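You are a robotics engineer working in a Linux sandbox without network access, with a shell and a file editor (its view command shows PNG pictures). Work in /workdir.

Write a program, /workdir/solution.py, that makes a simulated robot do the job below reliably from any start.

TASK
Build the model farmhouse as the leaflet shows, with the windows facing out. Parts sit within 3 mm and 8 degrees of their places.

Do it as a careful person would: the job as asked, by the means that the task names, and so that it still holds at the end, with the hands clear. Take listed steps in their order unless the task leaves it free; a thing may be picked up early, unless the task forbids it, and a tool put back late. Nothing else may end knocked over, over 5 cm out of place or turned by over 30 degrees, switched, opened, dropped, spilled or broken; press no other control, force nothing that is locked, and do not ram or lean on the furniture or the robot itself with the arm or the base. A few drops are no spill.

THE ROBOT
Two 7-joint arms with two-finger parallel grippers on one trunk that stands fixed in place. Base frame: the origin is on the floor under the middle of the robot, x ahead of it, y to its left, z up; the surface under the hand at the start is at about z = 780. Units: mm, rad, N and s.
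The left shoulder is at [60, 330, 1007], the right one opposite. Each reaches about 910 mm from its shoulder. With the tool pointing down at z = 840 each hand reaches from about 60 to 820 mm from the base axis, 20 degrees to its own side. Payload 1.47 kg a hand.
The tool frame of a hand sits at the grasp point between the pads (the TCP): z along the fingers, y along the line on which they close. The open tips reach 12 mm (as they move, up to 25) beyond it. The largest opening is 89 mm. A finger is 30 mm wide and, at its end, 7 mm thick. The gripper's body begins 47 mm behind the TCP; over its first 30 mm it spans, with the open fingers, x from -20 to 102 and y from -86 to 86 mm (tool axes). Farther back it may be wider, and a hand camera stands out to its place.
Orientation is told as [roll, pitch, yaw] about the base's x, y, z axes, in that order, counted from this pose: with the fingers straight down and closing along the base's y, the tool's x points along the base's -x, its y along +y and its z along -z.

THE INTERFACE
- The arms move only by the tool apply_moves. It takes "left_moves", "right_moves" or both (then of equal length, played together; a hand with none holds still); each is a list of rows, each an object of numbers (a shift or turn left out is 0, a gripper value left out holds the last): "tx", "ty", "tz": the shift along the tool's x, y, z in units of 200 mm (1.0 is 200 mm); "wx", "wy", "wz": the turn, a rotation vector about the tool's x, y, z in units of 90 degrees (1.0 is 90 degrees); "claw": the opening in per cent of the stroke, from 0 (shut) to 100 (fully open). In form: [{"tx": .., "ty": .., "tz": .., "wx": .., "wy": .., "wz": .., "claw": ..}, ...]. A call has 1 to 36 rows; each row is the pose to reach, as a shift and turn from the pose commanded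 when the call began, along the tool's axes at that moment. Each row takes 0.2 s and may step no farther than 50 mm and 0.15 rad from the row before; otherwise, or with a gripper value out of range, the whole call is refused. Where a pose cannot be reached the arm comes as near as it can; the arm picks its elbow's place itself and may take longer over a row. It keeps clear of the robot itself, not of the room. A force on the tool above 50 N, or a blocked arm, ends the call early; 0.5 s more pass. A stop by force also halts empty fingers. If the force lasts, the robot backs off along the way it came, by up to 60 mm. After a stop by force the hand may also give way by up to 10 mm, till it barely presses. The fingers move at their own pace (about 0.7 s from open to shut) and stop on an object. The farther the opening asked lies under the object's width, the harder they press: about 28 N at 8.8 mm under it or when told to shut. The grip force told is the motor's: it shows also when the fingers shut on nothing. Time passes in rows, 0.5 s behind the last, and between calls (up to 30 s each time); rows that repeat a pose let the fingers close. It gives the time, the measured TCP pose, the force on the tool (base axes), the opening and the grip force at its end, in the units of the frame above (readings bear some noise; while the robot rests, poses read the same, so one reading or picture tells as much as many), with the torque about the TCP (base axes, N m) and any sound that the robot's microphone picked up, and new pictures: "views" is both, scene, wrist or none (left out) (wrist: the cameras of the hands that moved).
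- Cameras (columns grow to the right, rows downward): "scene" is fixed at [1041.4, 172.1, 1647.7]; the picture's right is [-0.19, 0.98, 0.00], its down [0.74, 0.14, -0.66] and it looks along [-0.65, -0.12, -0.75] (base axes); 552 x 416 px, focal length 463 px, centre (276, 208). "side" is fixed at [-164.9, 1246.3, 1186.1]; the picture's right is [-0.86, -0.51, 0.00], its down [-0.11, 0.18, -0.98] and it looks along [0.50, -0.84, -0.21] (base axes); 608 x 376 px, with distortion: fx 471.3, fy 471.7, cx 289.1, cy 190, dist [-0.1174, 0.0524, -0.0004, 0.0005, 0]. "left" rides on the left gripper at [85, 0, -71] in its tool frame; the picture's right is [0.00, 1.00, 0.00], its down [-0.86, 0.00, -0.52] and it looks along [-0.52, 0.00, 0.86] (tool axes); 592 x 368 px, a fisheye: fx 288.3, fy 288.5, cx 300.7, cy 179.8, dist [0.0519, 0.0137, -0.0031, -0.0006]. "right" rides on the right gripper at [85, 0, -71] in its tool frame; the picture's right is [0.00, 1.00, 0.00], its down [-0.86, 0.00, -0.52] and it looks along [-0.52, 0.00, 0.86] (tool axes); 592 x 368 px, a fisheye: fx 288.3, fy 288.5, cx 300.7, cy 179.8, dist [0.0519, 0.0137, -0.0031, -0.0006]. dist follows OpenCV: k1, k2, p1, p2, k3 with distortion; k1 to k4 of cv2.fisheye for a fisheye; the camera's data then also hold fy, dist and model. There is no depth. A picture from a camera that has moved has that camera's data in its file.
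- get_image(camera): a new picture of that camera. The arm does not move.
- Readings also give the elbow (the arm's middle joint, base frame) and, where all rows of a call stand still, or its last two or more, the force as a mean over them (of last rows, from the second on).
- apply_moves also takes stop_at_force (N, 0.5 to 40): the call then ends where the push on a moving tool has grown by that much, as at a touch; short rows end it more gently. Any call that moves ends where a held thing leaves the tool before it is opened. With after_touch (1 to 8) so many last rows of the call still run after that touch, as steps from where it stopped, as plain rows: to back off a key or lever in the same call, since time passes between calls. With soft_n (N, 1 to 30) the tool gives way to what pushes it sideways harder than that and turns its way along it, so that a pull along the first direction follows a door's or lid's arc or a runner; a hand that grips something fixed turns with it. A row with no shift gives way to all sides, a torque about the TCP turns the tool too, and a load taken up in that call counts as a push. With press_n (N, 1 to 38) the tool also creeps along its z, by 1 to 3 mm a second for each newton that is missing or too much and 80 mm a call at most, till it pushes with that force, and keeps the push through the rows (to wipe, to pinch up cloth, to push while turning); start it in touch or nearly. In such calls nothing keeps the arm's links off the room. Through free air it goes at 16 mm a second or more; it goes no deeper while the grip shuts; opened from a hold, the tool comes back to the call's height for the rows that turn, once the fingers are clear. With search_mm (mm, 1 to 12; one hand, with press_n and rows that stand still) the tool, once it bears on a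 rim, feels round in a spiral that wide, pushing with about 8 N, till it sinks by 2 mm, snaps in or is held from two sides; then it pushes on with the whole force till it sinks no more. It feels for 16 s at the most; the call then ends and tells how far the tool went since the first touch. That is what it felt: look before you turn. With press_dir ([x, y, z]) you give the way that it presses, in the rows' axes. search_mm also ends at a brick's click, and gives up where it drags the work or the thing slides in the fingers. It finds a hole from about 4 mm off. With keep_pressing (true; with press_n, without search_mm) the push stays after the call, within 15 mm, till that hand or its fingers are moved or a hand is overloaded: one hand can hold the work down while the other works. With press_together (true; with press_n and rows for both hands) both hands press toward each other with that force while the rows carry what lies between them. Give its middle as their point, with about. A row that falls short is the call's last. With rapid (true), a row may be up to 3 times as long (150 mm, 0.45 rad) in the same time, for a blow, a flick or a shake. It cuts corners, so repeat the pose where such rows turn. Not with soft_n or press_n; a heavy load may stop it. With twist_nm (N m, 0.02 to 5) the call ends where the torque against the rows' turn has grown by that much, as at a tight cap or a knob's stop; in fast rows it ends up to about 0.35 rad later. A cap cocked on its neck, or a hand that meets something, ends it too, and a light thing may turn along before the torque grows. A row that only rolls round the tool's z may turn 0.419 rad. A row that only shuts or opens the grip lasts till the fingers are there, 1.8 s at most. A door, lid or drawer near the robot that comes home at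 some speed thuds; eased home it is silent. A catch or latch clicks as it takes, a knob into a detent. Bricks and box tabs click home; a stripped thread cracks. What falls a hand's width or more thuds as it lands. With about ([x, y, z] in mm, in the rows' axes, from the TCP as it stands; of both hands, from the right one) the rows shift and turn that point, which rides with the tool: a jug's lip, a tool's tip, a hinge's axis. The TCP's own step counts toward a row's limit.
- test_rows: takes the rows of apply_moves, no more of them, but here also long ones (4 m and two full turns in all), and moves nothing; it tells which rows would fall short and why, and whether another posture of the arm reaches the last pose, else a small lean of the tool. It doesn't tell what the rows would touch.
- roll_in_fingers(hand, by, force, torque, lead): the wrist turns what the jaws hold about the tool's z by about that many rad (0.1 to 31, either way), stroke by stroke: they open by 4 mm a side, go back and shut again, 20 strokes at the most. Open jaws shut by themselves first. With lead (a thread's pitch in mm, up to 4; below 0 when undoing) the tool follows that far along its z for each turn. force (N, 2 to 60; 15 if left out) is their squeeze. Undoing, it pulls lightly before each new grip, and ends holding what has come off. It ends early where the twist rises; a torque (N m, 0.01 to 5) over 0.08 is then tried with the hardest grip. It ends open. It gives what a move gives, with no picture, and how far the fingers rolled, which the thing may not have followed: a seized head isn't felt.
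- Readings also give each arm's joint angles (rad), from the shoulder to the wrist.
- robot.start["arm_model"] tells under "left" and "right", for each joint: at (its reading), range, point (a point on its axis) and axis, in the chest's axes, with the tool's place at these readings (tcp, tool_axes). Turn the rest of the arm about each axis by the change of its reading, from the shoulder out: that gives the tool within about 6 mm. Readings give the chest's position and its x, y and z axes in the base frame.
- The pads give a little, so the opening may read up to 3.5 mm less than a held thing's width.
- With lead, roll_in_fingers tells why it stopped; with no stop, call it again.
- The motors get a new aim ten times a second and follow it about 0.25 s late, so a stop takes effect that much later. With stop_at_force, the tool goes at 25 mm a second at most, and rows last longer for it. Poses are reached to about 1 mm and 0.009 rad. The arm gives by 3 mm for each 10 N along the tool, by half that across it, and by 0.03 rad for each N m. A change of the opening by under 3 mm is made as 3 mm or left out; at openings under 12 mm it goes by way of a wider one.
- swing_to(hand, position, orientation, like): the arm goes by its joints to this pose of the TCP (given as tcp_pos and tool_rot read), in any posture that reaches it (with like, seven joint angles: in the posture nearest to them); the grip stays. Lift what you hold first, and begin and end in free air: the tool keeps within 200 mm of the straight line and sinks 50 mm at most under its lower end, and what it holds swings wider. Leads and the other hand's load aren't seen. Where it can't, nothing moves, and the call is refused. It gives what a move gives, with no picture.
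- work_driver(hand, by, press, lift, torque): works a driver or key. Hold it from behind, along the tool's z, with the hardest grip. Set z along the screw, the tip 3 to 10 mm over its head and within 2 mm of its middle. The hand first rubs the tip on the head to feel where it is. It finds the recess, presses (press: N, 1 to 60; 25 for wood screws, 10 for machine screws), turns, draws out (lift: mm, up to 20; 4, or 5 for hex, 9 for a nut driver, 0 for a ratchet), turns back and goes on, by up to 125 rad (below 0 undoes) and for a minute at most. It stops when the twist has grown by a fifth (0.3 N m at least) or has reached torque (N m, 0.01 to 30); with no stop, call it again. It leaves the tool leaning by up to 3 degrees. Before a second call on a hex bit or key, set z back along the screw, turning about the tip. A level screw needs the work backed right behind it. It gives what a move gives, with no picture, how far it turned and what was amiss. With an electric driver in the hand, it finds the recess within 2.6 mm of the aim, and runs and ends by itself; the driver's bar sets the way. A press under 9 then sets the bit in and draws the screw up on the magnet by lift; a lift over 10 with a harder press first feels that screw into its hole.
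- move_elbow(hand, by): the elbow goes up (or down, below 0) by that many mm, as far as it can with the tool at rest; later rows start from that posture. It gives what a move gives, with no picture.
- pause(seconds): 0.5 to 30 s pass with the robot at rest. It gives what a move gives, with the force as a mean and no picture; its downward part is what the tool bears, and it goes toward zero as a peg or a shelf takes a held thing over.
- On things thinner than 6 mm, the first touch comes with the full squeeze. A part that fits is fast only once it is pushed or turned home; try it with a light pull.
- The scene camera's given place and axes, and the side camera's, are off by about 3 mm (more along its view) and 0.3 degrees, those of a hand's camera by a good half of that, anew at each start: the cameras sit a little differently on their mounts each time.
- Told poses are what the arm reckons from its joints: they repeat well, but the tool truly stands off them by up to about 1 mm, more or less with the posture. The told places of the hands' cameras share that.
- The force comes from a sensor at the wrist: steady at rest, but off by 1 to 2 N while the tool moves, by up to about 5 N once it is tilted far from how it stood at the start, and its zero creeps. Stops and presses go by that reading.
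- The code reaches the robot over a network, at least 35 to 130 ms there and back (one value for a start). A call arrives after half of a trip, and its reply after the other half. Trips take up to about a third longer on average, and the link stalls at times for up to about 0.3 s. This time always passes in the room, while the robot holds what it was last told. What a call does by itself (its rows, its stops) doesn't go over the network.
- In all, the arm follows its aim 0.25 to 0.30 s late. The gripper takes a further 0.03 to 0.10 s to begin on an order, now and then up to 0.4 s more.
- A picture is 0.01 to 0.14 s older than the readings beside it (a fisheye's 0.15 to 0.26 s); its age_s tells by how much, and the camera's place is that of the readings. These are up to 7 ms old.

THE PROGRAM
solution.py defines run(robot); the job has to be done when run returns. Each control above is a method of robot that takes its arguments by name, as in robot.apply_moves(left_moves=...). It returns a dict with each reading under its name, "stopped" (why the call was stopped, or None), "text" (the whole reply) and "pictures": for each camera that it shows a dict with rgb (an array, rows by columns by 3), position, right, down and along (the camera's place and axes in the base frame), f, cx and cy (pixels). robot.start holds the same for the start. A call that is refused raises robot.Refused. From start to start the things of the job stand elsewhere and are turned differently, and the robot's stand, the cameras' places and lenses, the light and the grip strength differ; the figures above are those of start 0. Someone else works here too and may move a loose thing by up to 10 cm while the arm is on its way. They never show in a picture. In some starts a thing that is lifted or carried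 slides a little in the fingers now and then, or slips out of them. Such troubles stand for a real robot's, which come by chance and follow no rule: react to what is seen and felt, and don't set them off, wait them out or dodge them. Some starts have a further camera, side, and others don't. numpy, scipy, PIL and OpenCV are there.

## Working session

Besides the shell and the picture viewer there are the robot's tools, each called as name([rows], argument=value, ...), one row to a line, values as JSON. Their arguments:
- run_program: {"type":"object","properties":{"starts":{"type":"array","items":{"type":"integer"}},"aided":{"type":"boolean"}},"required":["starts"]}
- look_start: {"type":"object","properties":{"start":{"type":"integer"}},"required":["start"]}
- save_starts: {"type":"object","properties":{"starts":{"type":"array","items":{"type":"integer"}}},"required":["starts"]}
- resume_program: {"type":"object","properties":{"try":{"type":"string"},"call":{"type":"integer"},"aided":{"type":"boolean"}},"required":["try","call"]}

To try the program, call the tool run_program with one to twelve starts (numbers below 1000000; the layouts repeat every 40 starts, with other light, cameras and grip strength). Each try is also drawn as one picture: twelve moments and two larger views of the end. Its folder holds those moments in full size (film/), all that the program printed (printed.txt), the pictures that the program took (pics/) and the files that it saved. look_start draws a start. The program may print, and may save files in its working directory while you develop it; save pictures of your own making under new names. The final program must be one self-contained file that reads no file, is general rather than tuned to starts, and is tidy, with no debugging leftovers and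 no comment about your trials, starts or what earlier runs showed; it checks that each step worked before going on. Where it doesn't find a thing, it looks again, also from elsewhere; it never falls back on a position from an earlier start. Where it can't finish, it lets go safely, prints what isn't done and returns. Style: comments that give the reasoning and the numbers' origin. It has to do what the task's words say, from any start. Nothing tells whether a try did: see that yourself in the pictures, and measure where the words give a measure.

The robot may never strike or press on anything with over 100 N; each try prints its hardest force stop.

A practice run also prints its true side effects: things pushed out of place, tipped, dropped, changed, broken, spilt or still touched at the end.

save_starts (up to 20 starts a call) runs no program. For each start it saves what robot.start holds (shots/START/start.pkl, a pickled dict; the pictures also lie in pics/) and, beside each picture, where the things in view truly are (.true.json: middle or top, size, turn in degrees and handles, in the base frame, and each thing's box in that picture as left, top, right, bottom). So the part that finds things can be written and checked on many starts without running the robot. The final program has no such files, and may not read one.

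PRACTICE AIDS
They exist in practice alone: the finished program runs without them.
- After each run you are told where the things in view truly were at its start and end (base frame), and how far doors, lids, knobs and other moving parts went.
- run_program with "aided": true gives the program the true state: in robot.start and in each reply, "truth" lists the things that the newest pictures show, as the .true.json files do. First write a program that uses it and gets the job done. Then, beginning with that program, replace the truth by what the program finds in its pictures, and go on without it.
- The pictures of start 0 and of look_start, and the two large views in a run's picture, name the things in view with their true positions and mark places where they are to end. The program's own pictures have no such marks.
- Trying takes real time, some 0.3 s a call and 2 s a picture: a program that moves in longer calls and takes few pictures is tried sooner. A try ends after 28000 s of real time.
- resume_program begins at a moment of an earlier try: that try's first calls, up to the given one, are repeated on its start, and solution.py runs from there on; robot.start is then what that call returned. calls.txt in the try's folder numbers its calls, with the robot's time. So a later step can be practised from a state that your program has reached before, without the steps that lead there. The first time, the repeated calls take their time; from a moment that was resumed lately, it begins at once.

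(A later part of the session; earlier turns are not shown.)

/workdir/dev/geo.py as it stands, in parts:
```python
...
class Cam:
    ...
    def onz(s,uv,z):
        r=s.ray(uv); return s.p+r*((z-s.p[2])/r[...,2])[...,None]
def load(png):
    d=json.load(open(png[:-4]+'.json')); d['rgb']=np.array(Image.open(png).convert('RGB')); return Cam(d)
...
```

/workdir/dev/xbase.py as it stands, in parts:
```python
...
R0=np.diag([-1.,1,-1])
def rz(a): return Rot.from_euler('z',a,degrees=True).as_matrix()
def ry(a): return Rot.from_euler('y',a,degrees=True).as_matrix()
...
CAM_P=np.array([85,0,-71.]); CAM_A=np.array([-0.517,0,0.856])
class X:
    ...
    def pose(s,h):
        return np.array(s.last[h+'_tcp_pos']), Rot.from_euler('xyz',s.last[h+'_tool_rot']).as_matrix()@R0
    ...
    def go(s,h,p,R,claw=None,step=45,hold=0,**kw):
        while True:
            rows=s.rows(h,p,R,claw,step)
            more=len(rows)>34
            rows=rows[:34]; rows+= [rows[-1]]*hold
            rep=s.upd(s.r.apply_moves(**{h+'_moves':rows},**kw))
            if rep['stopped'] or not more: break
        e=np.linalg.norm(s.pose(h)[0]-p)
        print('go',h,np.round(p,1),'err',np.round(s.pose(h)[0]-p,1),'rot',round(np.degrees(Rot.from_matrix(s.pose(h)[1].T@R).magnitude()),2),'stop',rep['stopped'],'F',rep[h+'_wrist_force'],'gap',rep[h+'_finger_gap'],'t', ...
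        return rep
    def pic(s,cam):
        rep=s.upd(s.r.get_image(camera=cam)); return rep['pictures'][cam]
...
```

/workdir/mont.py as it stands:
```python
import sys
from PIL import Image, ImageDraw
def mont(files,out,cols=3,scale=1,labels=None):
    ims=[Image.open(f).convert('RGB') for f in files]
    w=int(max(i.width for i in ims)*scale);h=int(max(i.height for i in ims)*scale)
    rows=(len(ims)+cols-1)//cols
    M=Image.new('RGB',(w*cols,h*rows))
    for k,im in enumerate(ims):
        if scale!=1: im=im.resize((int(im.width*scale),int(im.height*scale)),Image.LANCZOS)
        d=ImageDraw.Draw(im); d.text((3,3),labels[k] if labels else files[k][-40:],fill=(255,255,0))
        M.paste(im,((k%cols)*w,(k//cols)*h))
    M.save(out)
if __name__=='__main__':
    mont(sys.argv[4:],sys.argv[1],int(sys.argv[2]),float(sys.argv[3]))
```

View /workdir/pics/m1.png

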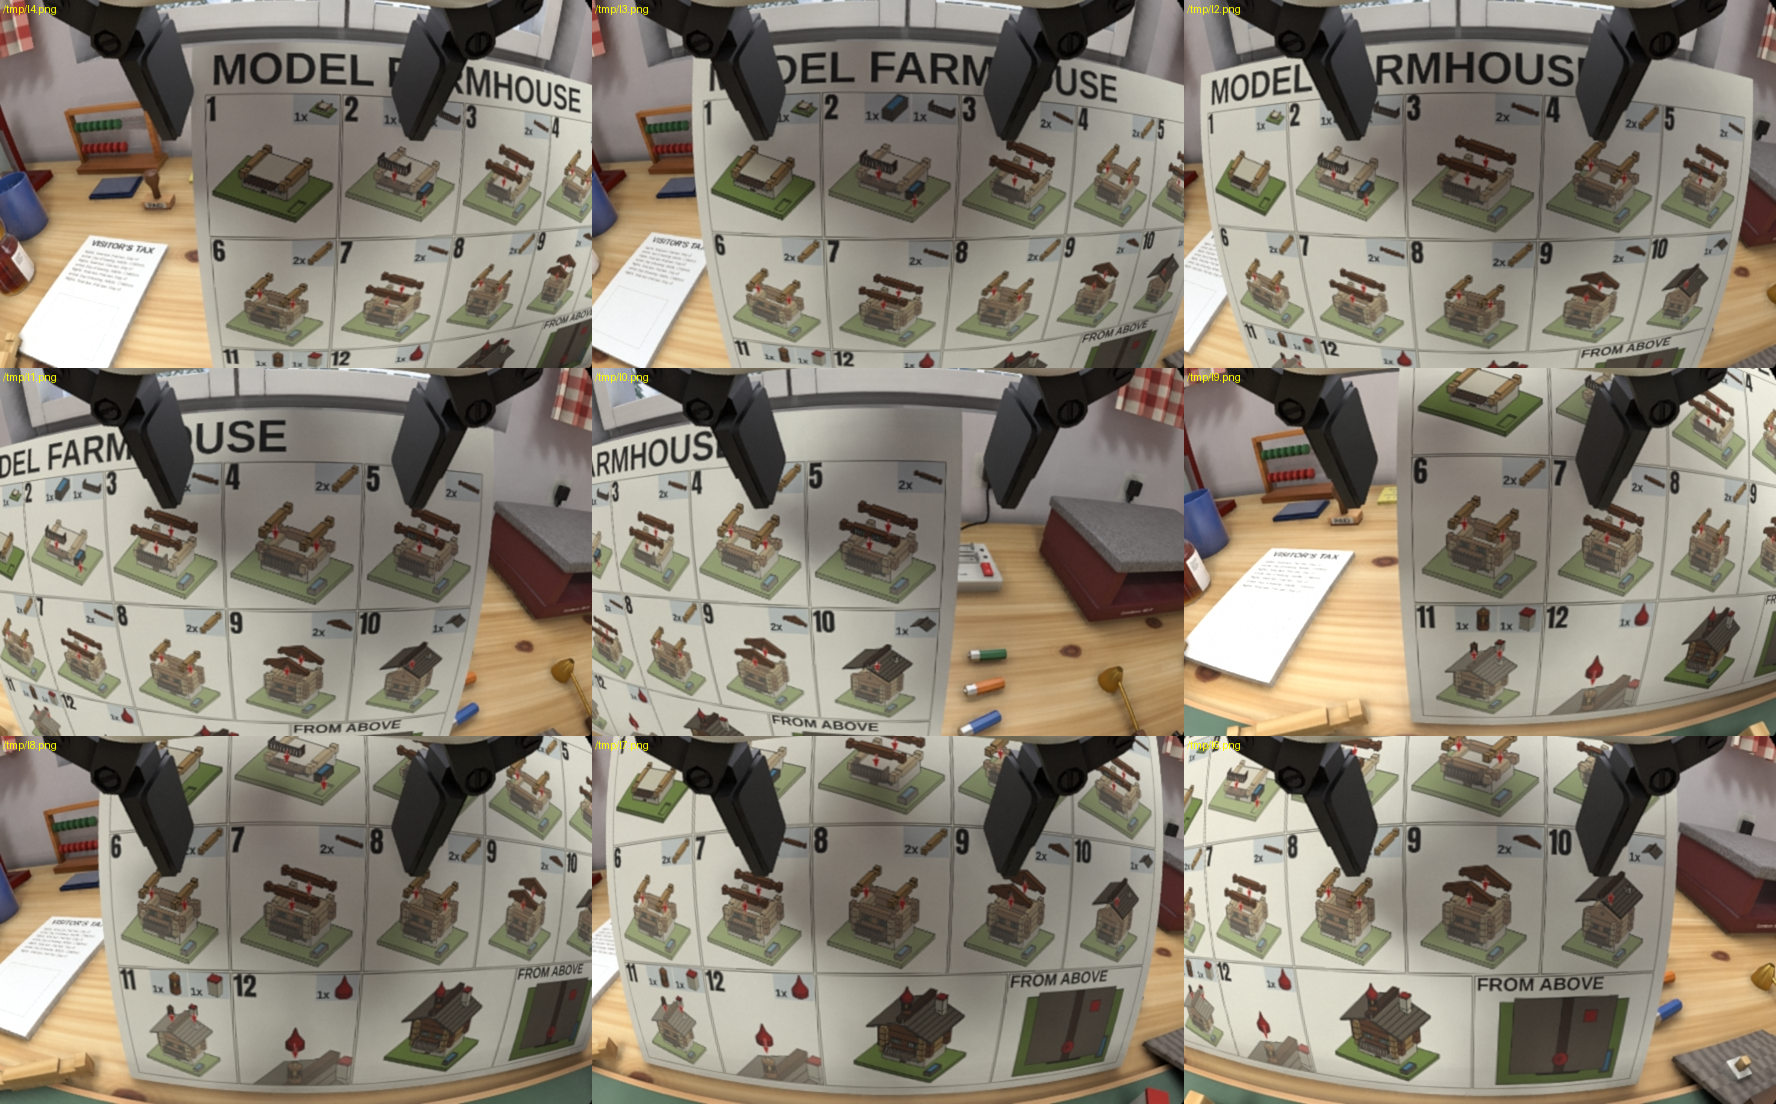

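```bash
cd /workdir; python3 - <<'E'
from PIL import Image, ImageOps
import mont
crops=[(4,(205,95,340,240)),(3,(220,92,375,240)),(2,(220,92,365,240)),(1,(222,95,367,240)),(0,(212,95,357,240)),(9,(225,88,370,235)),(8,(228,88,373,235)),(7,(220,88,365,235)),(6,(220,88,365,235)),(5,(215,88,360,235)),(9,(228,232,340,350)),(7,(230,232,410,352))]
for k,(i,b) in enumerate(crops):
    im=Image.open(f'/tmp/l{i}.png').crop(b); im=ImageOps.autocontrast(im,cutoff=0.2,preserve_tone=True); im=im.resize((440,int(440*im.height/im.width)),Image.LANCZOS); im.save(f'/tmp/c{k}.png')
mont.mont([f'/tmp/c{k}.png' for k in range(12)],'pics/m1.png',4,1,['']*12)
E
```

```text
(no output)
```

View /workdir/pics/m1.png

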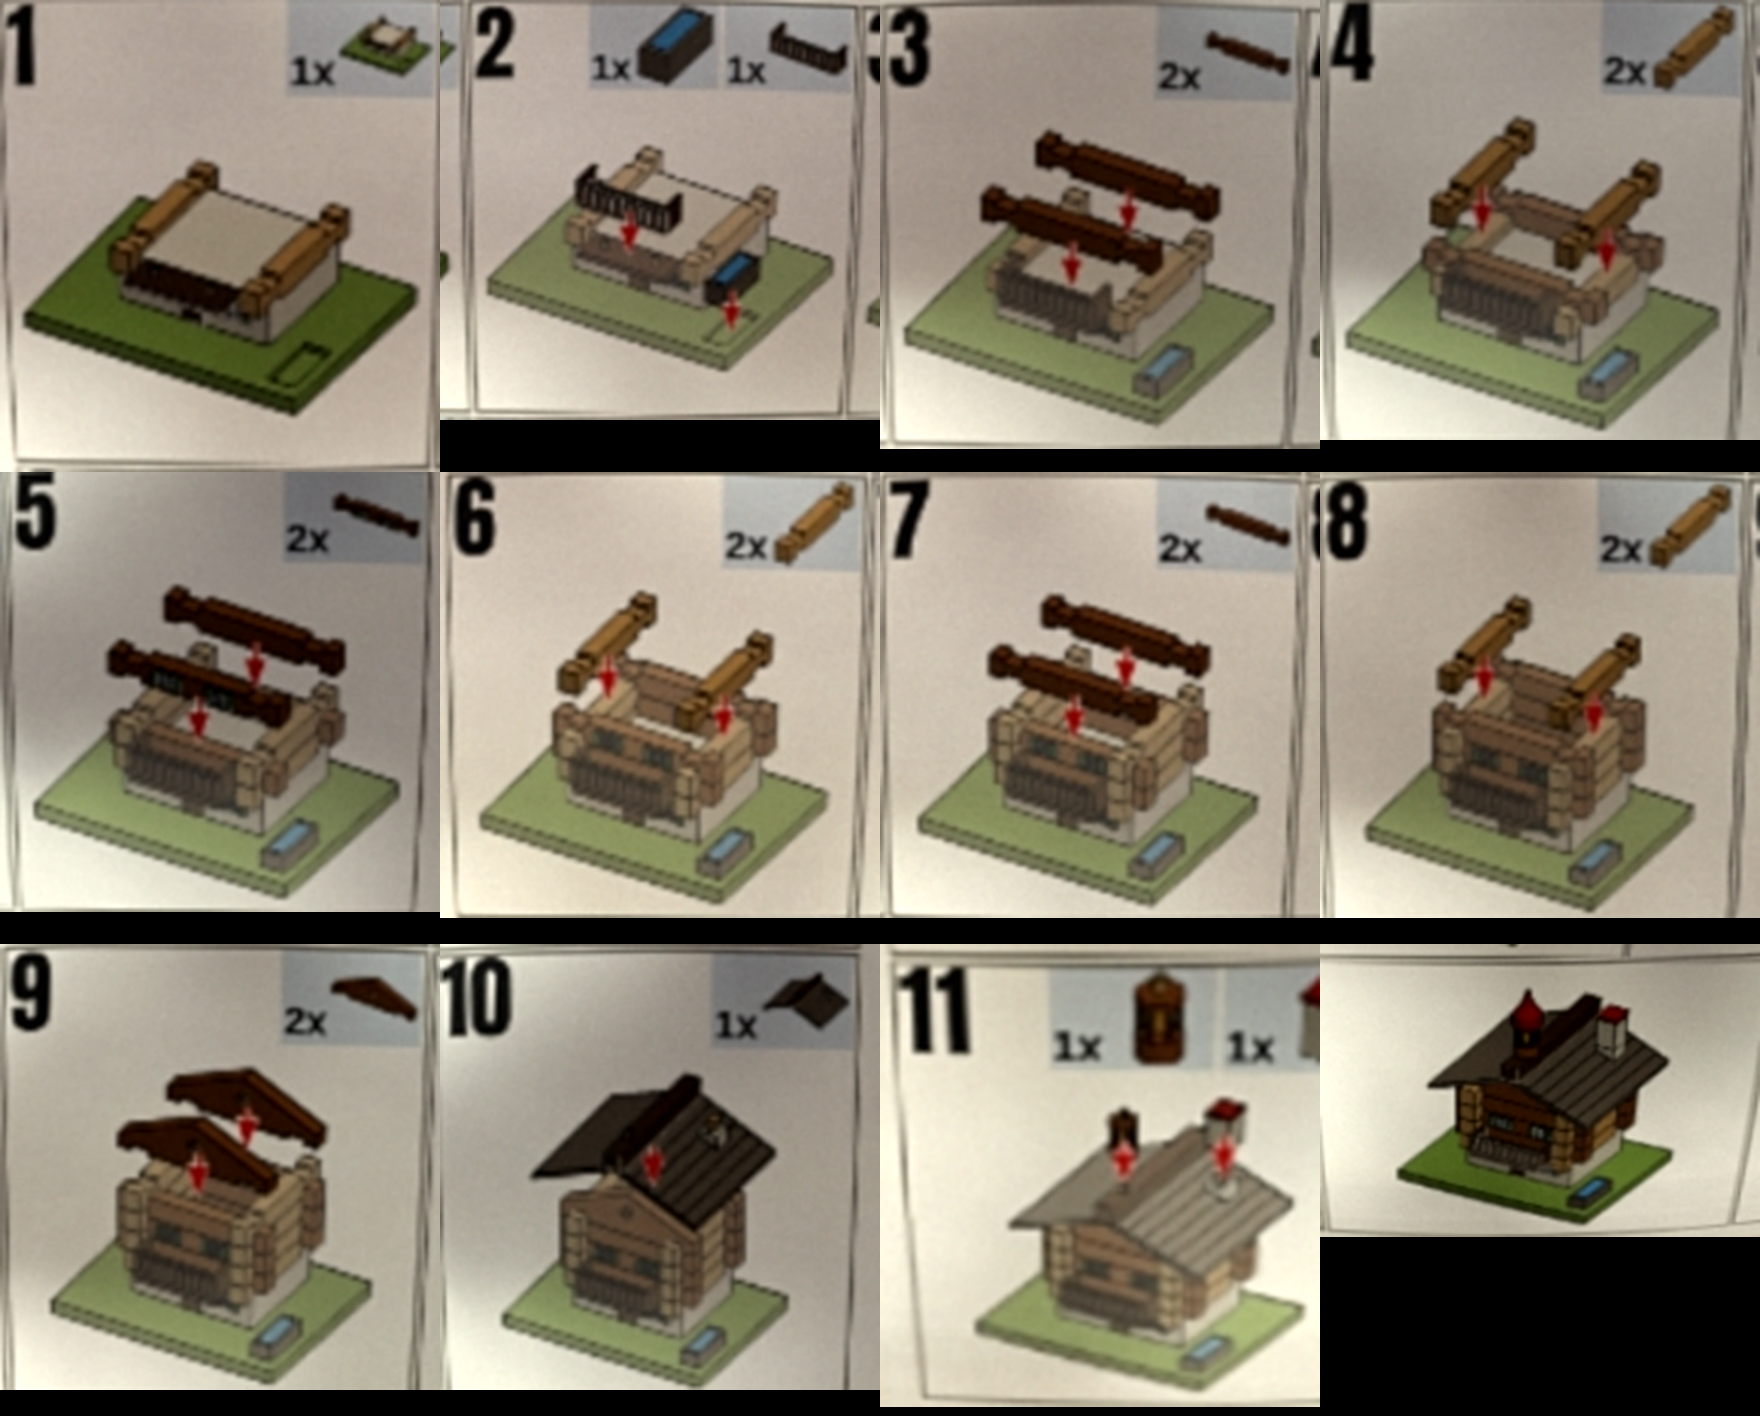

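```bash
cd /workdir; python3 - <<'E'
import sys; sys.path.insert(0,'dev')
from geo import *
sc=load('shots/0/pics/000_scene.png'); r=load('shots/0/pics/000_right.png')
for n,uv,z in [('spire',(476,655),797),('chim',(491,775),805),('turret',(940,668),805),('gable2',(390,595),805),('roof',(315,725),835)]:
    print(n,sc.onz(np.array(uv)/3,z))
E
cat > solution.py <<'E'
import sys; sys.path.insert(0,'/workdir/dev')
from xbase import *
def run(robot):
    x=X(robot)
    log=[]
    def view(h,name,t,az,el,dist):
        # el: camera axis from the vertical
        R=rz(az)@ry(31.1-el)@R0
        p=np.array(t,float)-R@CAM_A*dist-R@CAM_P
        p0,Ra=x.pose(h)
        if np.linalg.norm((p-p0)[:2])>40: 
            x.go(h,[p0[0],p0[1],max(p0[2],920)],Ra); x.go(h,[p[0],p[1],max(p[2],920)],R)
        x.go(h,p,R,hold=2); pic=x.pic(h); pic['name']=name; pic['tcp']=x.pose(h); log.append(pic)
    x.go('right',[400,-300,1105],R0)
    for az,el in [(0,31),(0,62),(0,5),(60,55),(90,60),(90,10)]:
        view('left','short',[358,202,798],az,el,160)
    for az,el in [(90,55),(0,5),(0,55)]:
        view('left','long',[358,420,798],az,el,165)
    for az,el in [(0,5),(0,45),(90,31),(180,50)]:
        view('left','window',[467,440,798],az,el,165)
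    x.go('left',[330,420,1100],rz(90)@R0)
    for az,el in [(0,62),(0,31),(0,5),(-45,50),(-90,62),(-90,10)]:
        view('right','base',[430,55,840],az,el,175)
    for az,el in [(-90,60),(0,60),(0,5)]:
        view('right','turret',[325,118,803],az,el,150)
    for az,el in [(0,5),(0,60),(-52,60)]:
        view('right','trough',[317,23,798],az,el,150)
    for az,el in [(-61,60),(29,60),(29,5),(-151,60)]:
        view('right','balcony',[387,-96,800],az,el,150)
    for az,el in [(-90,60),(0,60),(0,5)]:
        view('right','chimney',[500,-160,803],az,el,150)
    for az,el in [(0,62),(0,5),(-90,62)]:
        view('right','spire',[385,-220,800],az,el,150)
    for az,el in [(-90,60),(0,62),(0,5)]:
        view('right','gable',[313,-321,809],az,el,175)
    for az,el in [(0,5),(0,50),(-70,65),(-70,31),(-160,50)]:
        view('right','roof',[505,-330,825],az,el,185)
    pickle.dump(log,open('views.pkl','wb'))
E
```

```text
spire [ 393.56429591 -237.18022092  797.        ]
chim [ 507.35957022 -182.01979112  805.        ]
turret [344.41354341 129.49783603 805.        ]
gable2 [ 351.59802531 -325.39815014  805.        ]
roof [ 508.04230426 -311.26264925  835.        ]
```

```bash
cd /workdir; sed -i 's/\[325,118,803\]/[344,129,803]/; s/\[500,-160,803\]/[507,-182,803]/; s/\[385,-220,800\]/[393,-237,800]/; s/\[505,-330,825\]/[508,-311,825]/' solution.py; sed -i "s/^        print('go'/        if e>2 or rep['stopped'] or getattr(s,'verbose',0): print('go'/" dev/xbase.py
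```

```text
(no output)
```

run_program(starts=[0])

```text
start 0: the program ran to its end; ended at 177 s after 144 calls; force stops 0; side effects: none; picture: runs/005_start0/film.png
truly, at the start (base frame, mm): farmhouse base middle [447.0, 55.0, 817.0], turned -90.0 degrees; model balcony middle [387.0, -96.0, 800.0], turned 119.0 degrees; model water trough middle [317.0, 23.0, 798.0], turned 38.0 degrees; long beam middle [369.0, 487.0, 798.0], turned 4.0 degrees; long beam middle [357.0, 448.0, 798.0], turned 0.0 degrees; short beam middle [358.0, 325.0, 798.0], turned 0.0 degrees; short beam middle [358.0, 284.0, 798.0], turned 0.0 degrees; window beam middle [467.0, 440.0, 798.0], turned -90.0 degrees; window beam middle [467.0, 275.0, 798.0], turned -90.0 degrees; short beam middle [358.0, 243.0, 798.0], turned 0.0 degrees; short beam middle [358.0, 202.0, 798.0], turned 0.0 degrees; long beam middle [357.0, 407.0, 798.0], turned 0.0 degrees; long beam middle [358.0, 366.0, 798.0], turned 0.0 degrees; short beam middle [555.0, 484.0, 798.0], turned -164.0 degrees; short beam middle [548.0, 309.0, 798.0], turned -66.0 degrees; model gable middle [313.0, -321.0, 809.0], turned -90.0 degrees
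truly, at the end (base frame, mm): farmhouse base middle [447.0, 55.0, 817.0], turned -90.0 degrees; model balcony middle [387.0, -96.0, 800.0], turned 119.0 degrees; model water trough middle [317.0, 23.0, 798.0], turned 38.0 degrees; long beam middle [369.0, 487.0, 798.0], turned 4.0 degrees; long beam middle [357.0, 448.0, 798.0], turned 0.0 degrees; short beam middle [358.0, 325.0, 798.0], turned 0.0 degrees; short beam middle [358.0, 284.0, 798.0], turned 0.0 degrees; window beam middle [467.0, 440.0, 798.0], turned -90.0 degrees; window beam middle [467.0, 275.0, 798.0], turned -90.0 degrees; short beam middle [358.0, 243.0, 798.0], turned 0.0 degrees; short beam middle [358.0, 202.0, 798.0], turned 0.0 degrees; long beam middle [383.0, 391.0, 798.0], turned 2.0 degrees; long beam middle [358.0, 366.0, 798.0], turned 0.0 degrees; short beam middle [555.0, 484.0, 798.0], turned -164.0 degrees; short beam middle [548.0, 309.0, 798.0], turned -66.0 degrees; model gable middle [313.0, -321.0, 809.0], turned -90.0 degrees
go right [ 267.8 -321.   920. ] err [7.9 7.9 0.8] rot 15.22 stop None F [0.0, 1.0, -0.6] gap 88.7 t 152.3
go right [ 267.8 -321.   873.8] err [ 8.   7.9 46.1] rot 14.85 stop None F [-0.2, 0.9, -0.5] gap 88.7 t 153.1
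```

```bash
cd /workdir; cat > dev/vv.py <<'E'
import sys,pickle; sys.path.insert(0,'/workdir/dev'); sys.path.insert(0,'/workdir')
from geo import *
from PIL import ImageDraw
def sheet(ims,out,cols,labels=None):
    ims=[Image.fromarray(i) if isinstance(i,np.ndarray) else i for i in ims]
    w=max(i.width for i in ims);h=max(i.height for i in ims); M=Image.new('RGB',(w*cols,h*((len(ims)+cols-1)//cols)))
    for k,im in enumerate(ims):
        if labels: ImageDraw.Draw(im).text((3,3),str(labels[k]),fill=(255,255,0))
        M.paste(im,((k%cols)*w,(k//cols)*h))
    M.save(out)
def crop(rgb,box,sc,rot=True):
    im=Image.fromarray(rgb).crop(box); im=im.resize((int(im.width*sc),int(im.height*sc)),Image.LANCZOS)
    return im.rotate(180) if rot else im
E
python3 - <<'E'
import sys; sys.path.insert(0,'dev')
from vv import *
L=pickle.load(open('runs/005_start0/views.pkl','rb'))
print([(i,p['name']) for i,p in enumerate(L)])
idx=[1,3,4,5,6,10,13,14,15,16,17,18]
sheet([crop(L[i]['rgb'],(100,30,500,330),1.45) for i in idx],'pics/m1.png',3,idx)
idx=list(range(19,35))
sheet([crop(L[i]['rgb'],(215,110,385,250),2.6) for i in idx],'pics/m2.png',4,idx)
E
```

```text
[(0, 'short'), (1, 'short'), (2, 'short'), (3, 'short'), (4, 'short'), (5, 'short'), (6, 'long'), (7, 'long'), (8, 'long'), (9, 'window'), (10, 'window'), (11, 'window'), (12, 'window'), (13, 'base'), (14, 'base'), (15, 'base'), (16, 'base'), (17, 'base'), (18, 'base'), (19, 'turret'), (20, 'turret'), (21, 'turret'), (22, 'trough'), (23, 'trough'), (24, 'trough'), (25, 'balcony'), (26, 'balcony'), (27, 'balcony'), (28, 'balcony'), (29, 'chimney'), (30, 'chimney'), (31, 'chimney'), (32, 'spire'), (33, 'spire'), (34, 'spire'), (35, 'gable'), (36, 'gable'), (37, 'gable'), (38, 'roof'), (39, 'roof'), (40, 'roof'), (41, 'roof'),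 (42, 'roof')]
```

View /workdir/pics/m1.png

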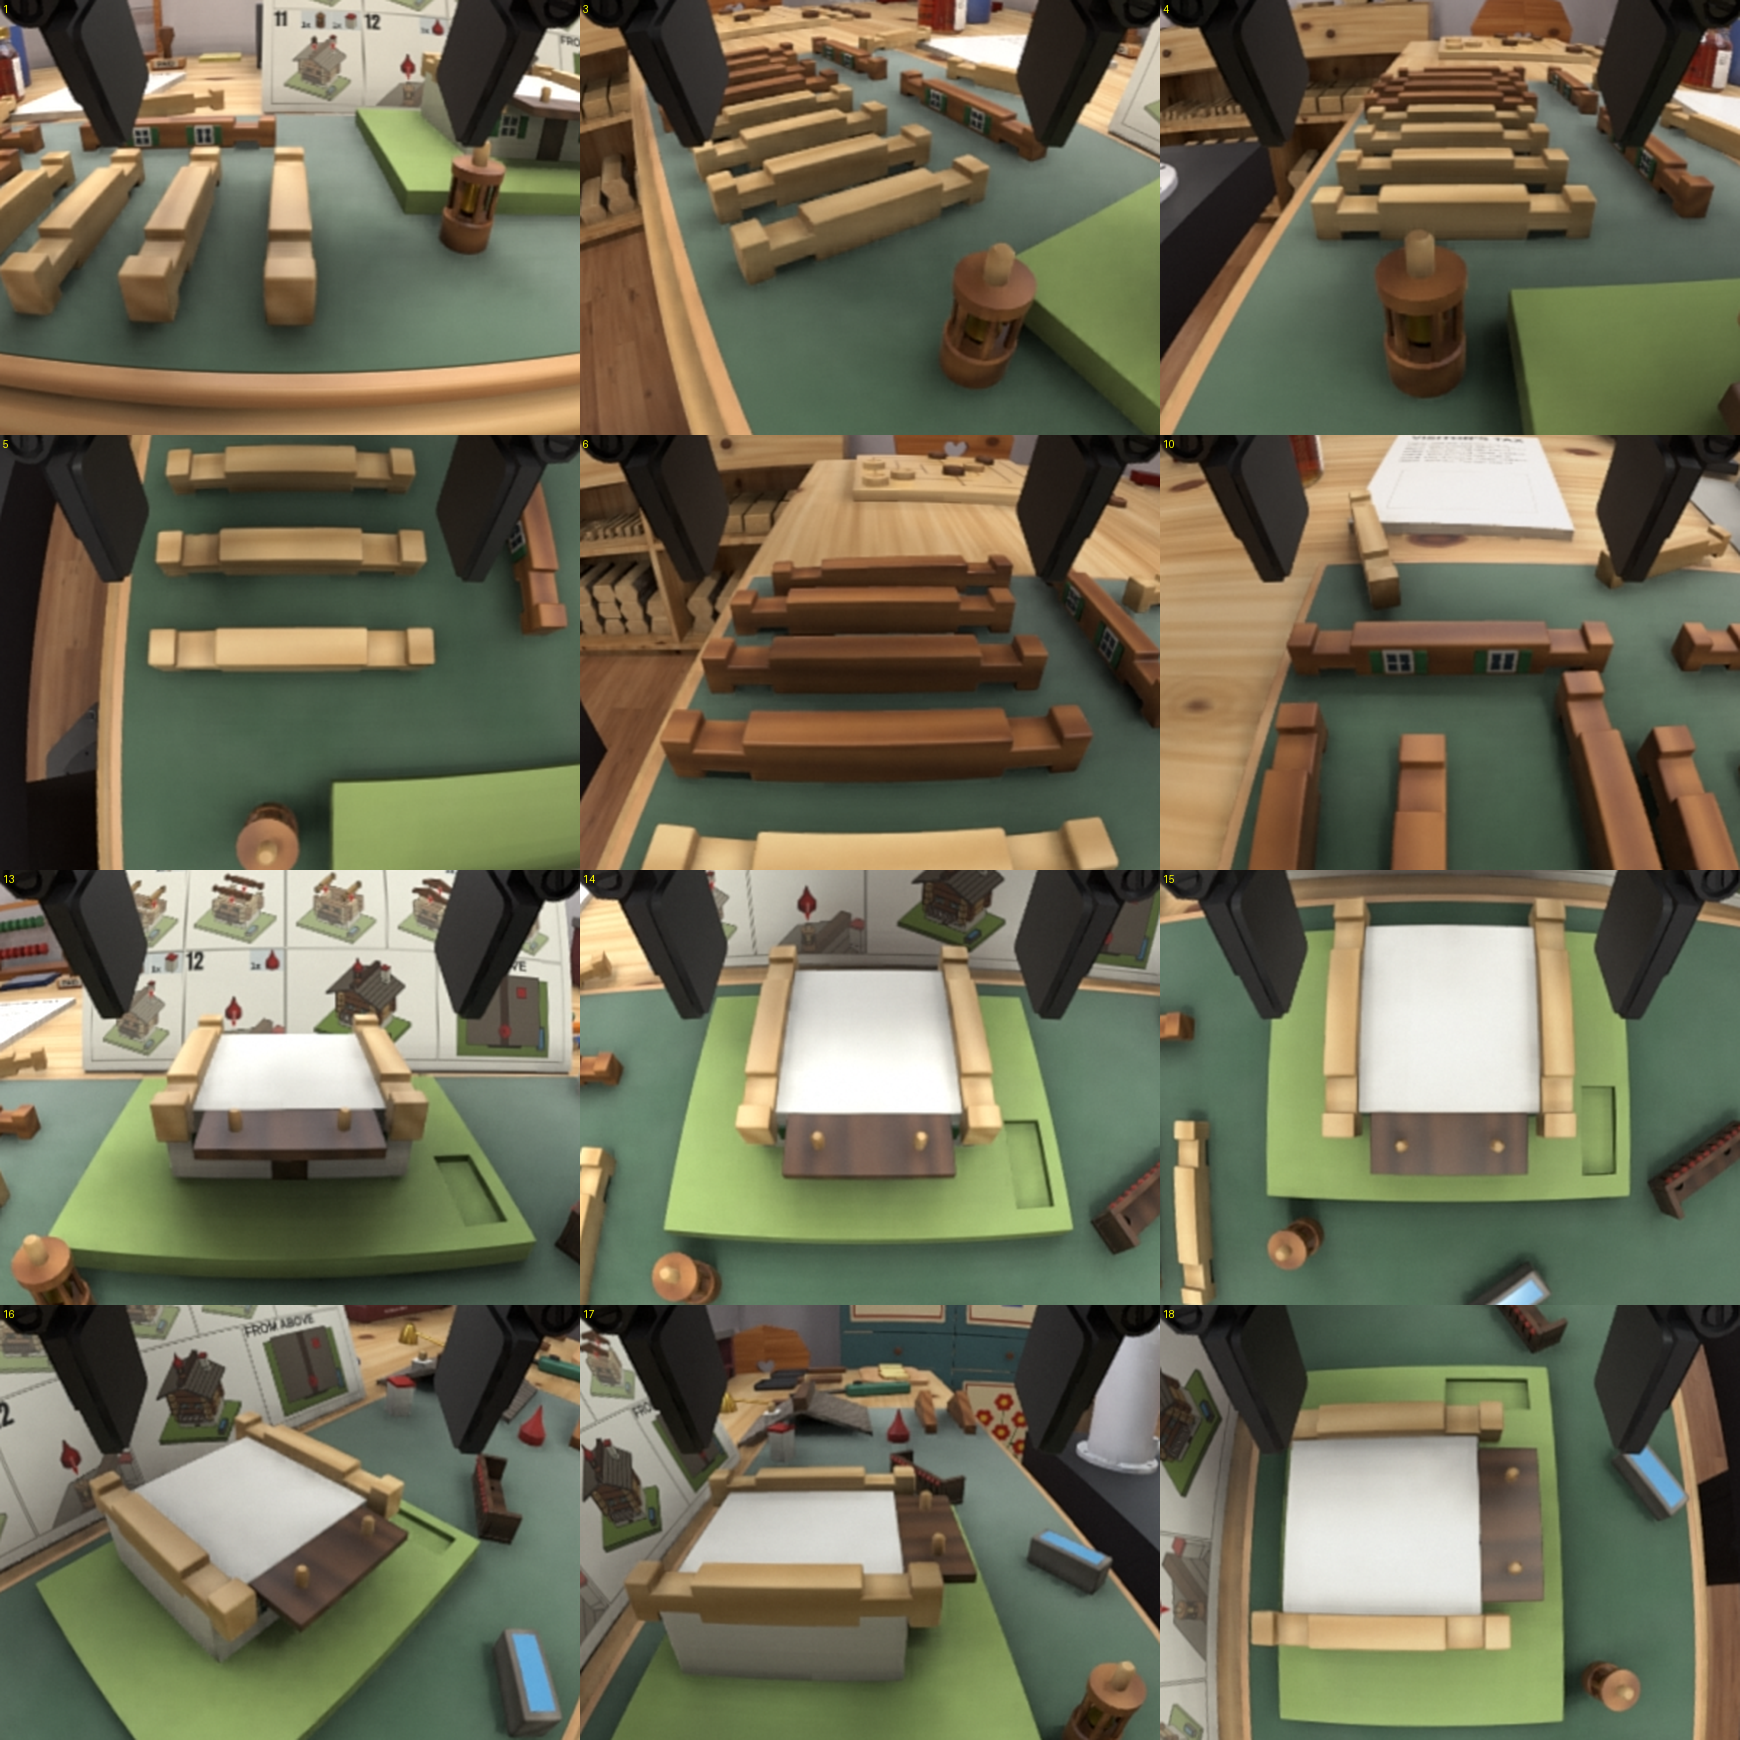

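View /workdir/pics/m2.png

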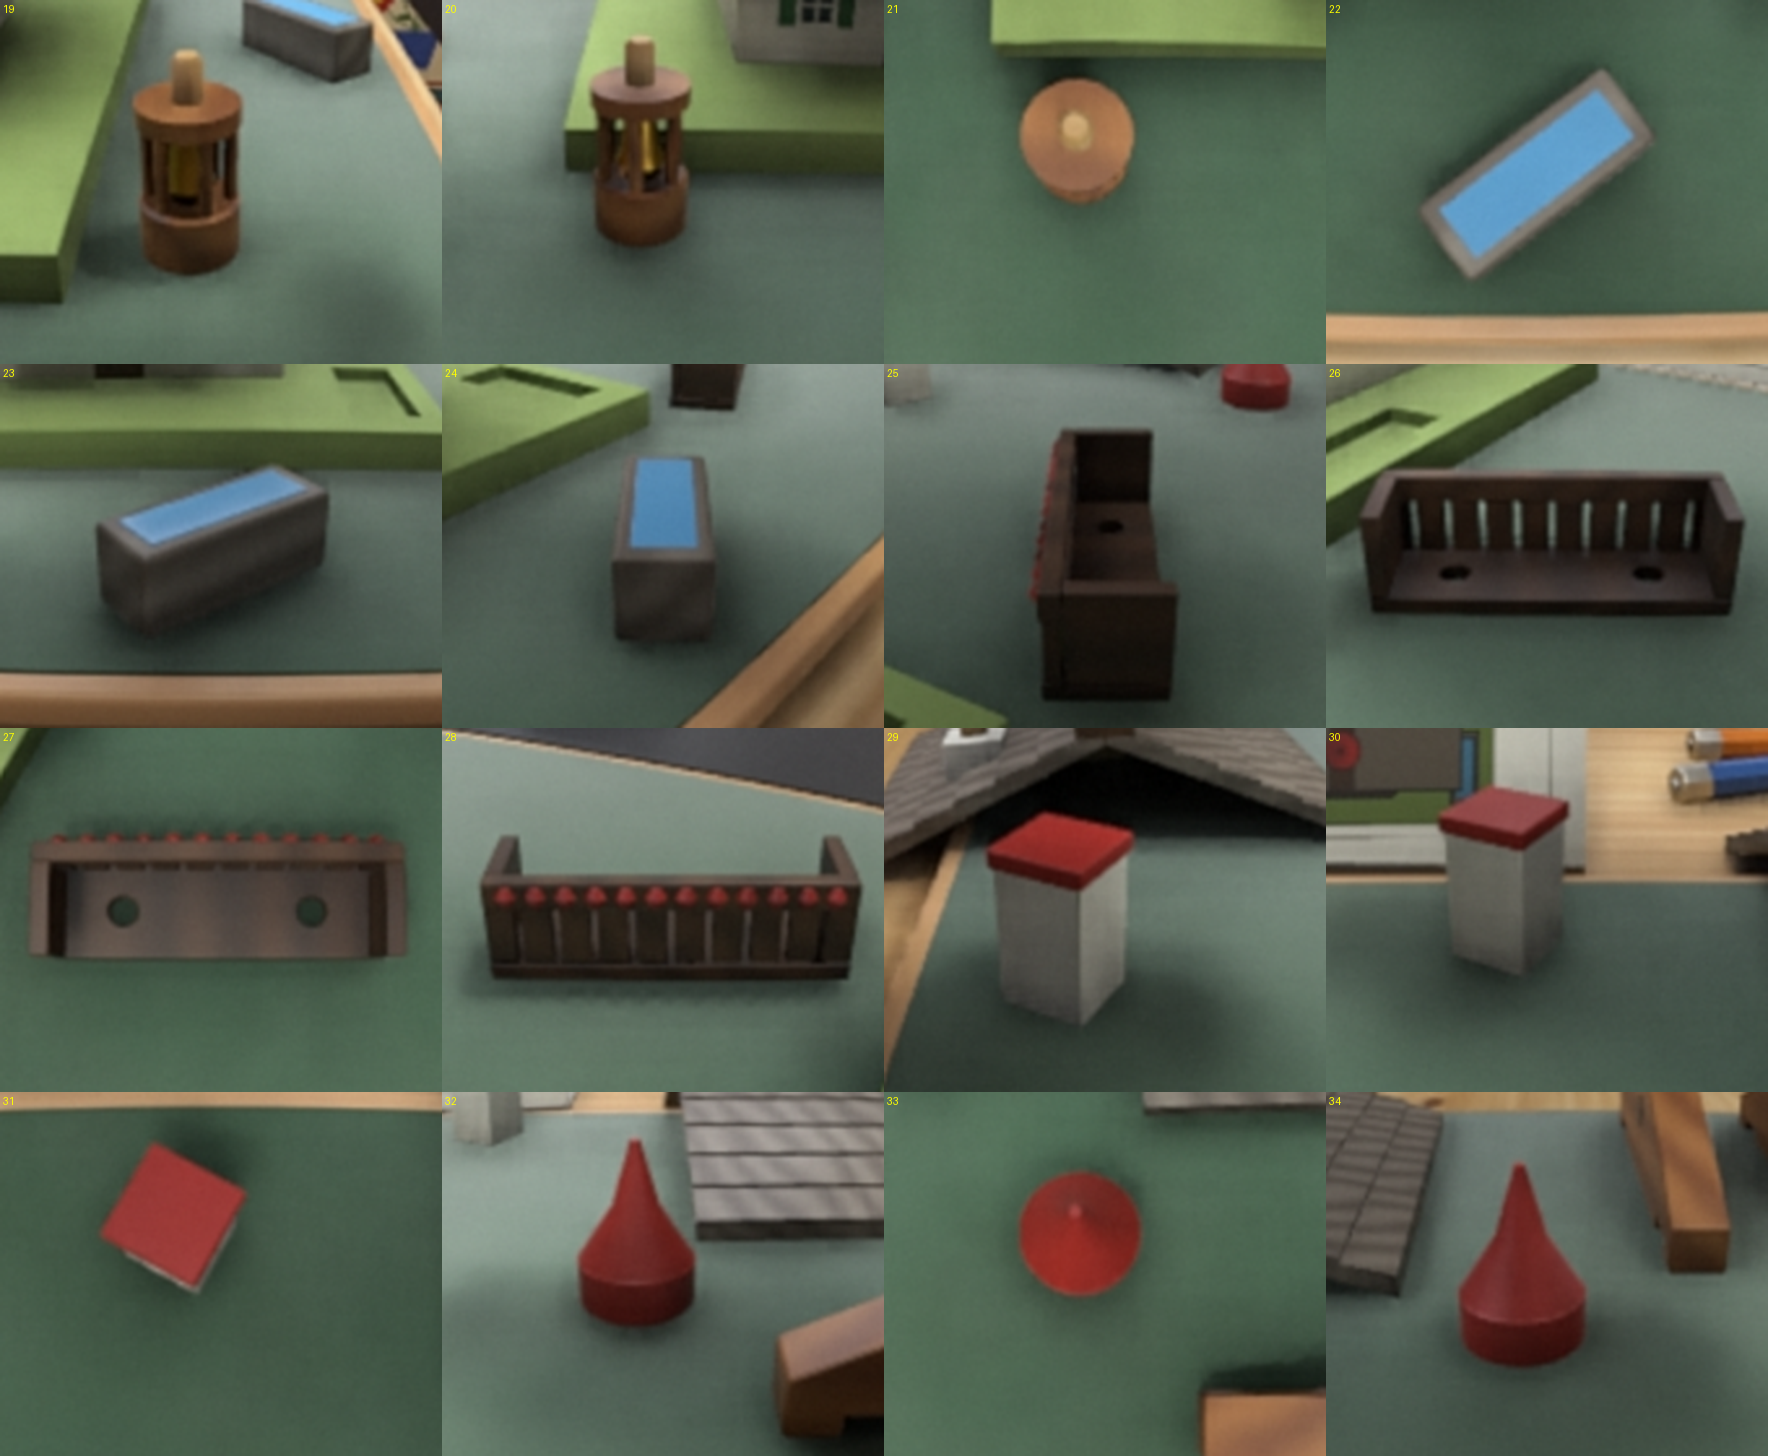

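```bash
cd /workdir; python3 - <<'E'
import sys; sys.path.insert(0,'dev')
from vv import *
L=pickle.load(open('runs/005_start0/views.pkl','rb'))
idx=[35,36,37,38,39,40,41,42,12]
sheet([crop(L[i]['rgb'],(140,50,460,320),1.8) for i in idx],'pics/m1.png',3,idx)
E
```

```text
(no output)
```

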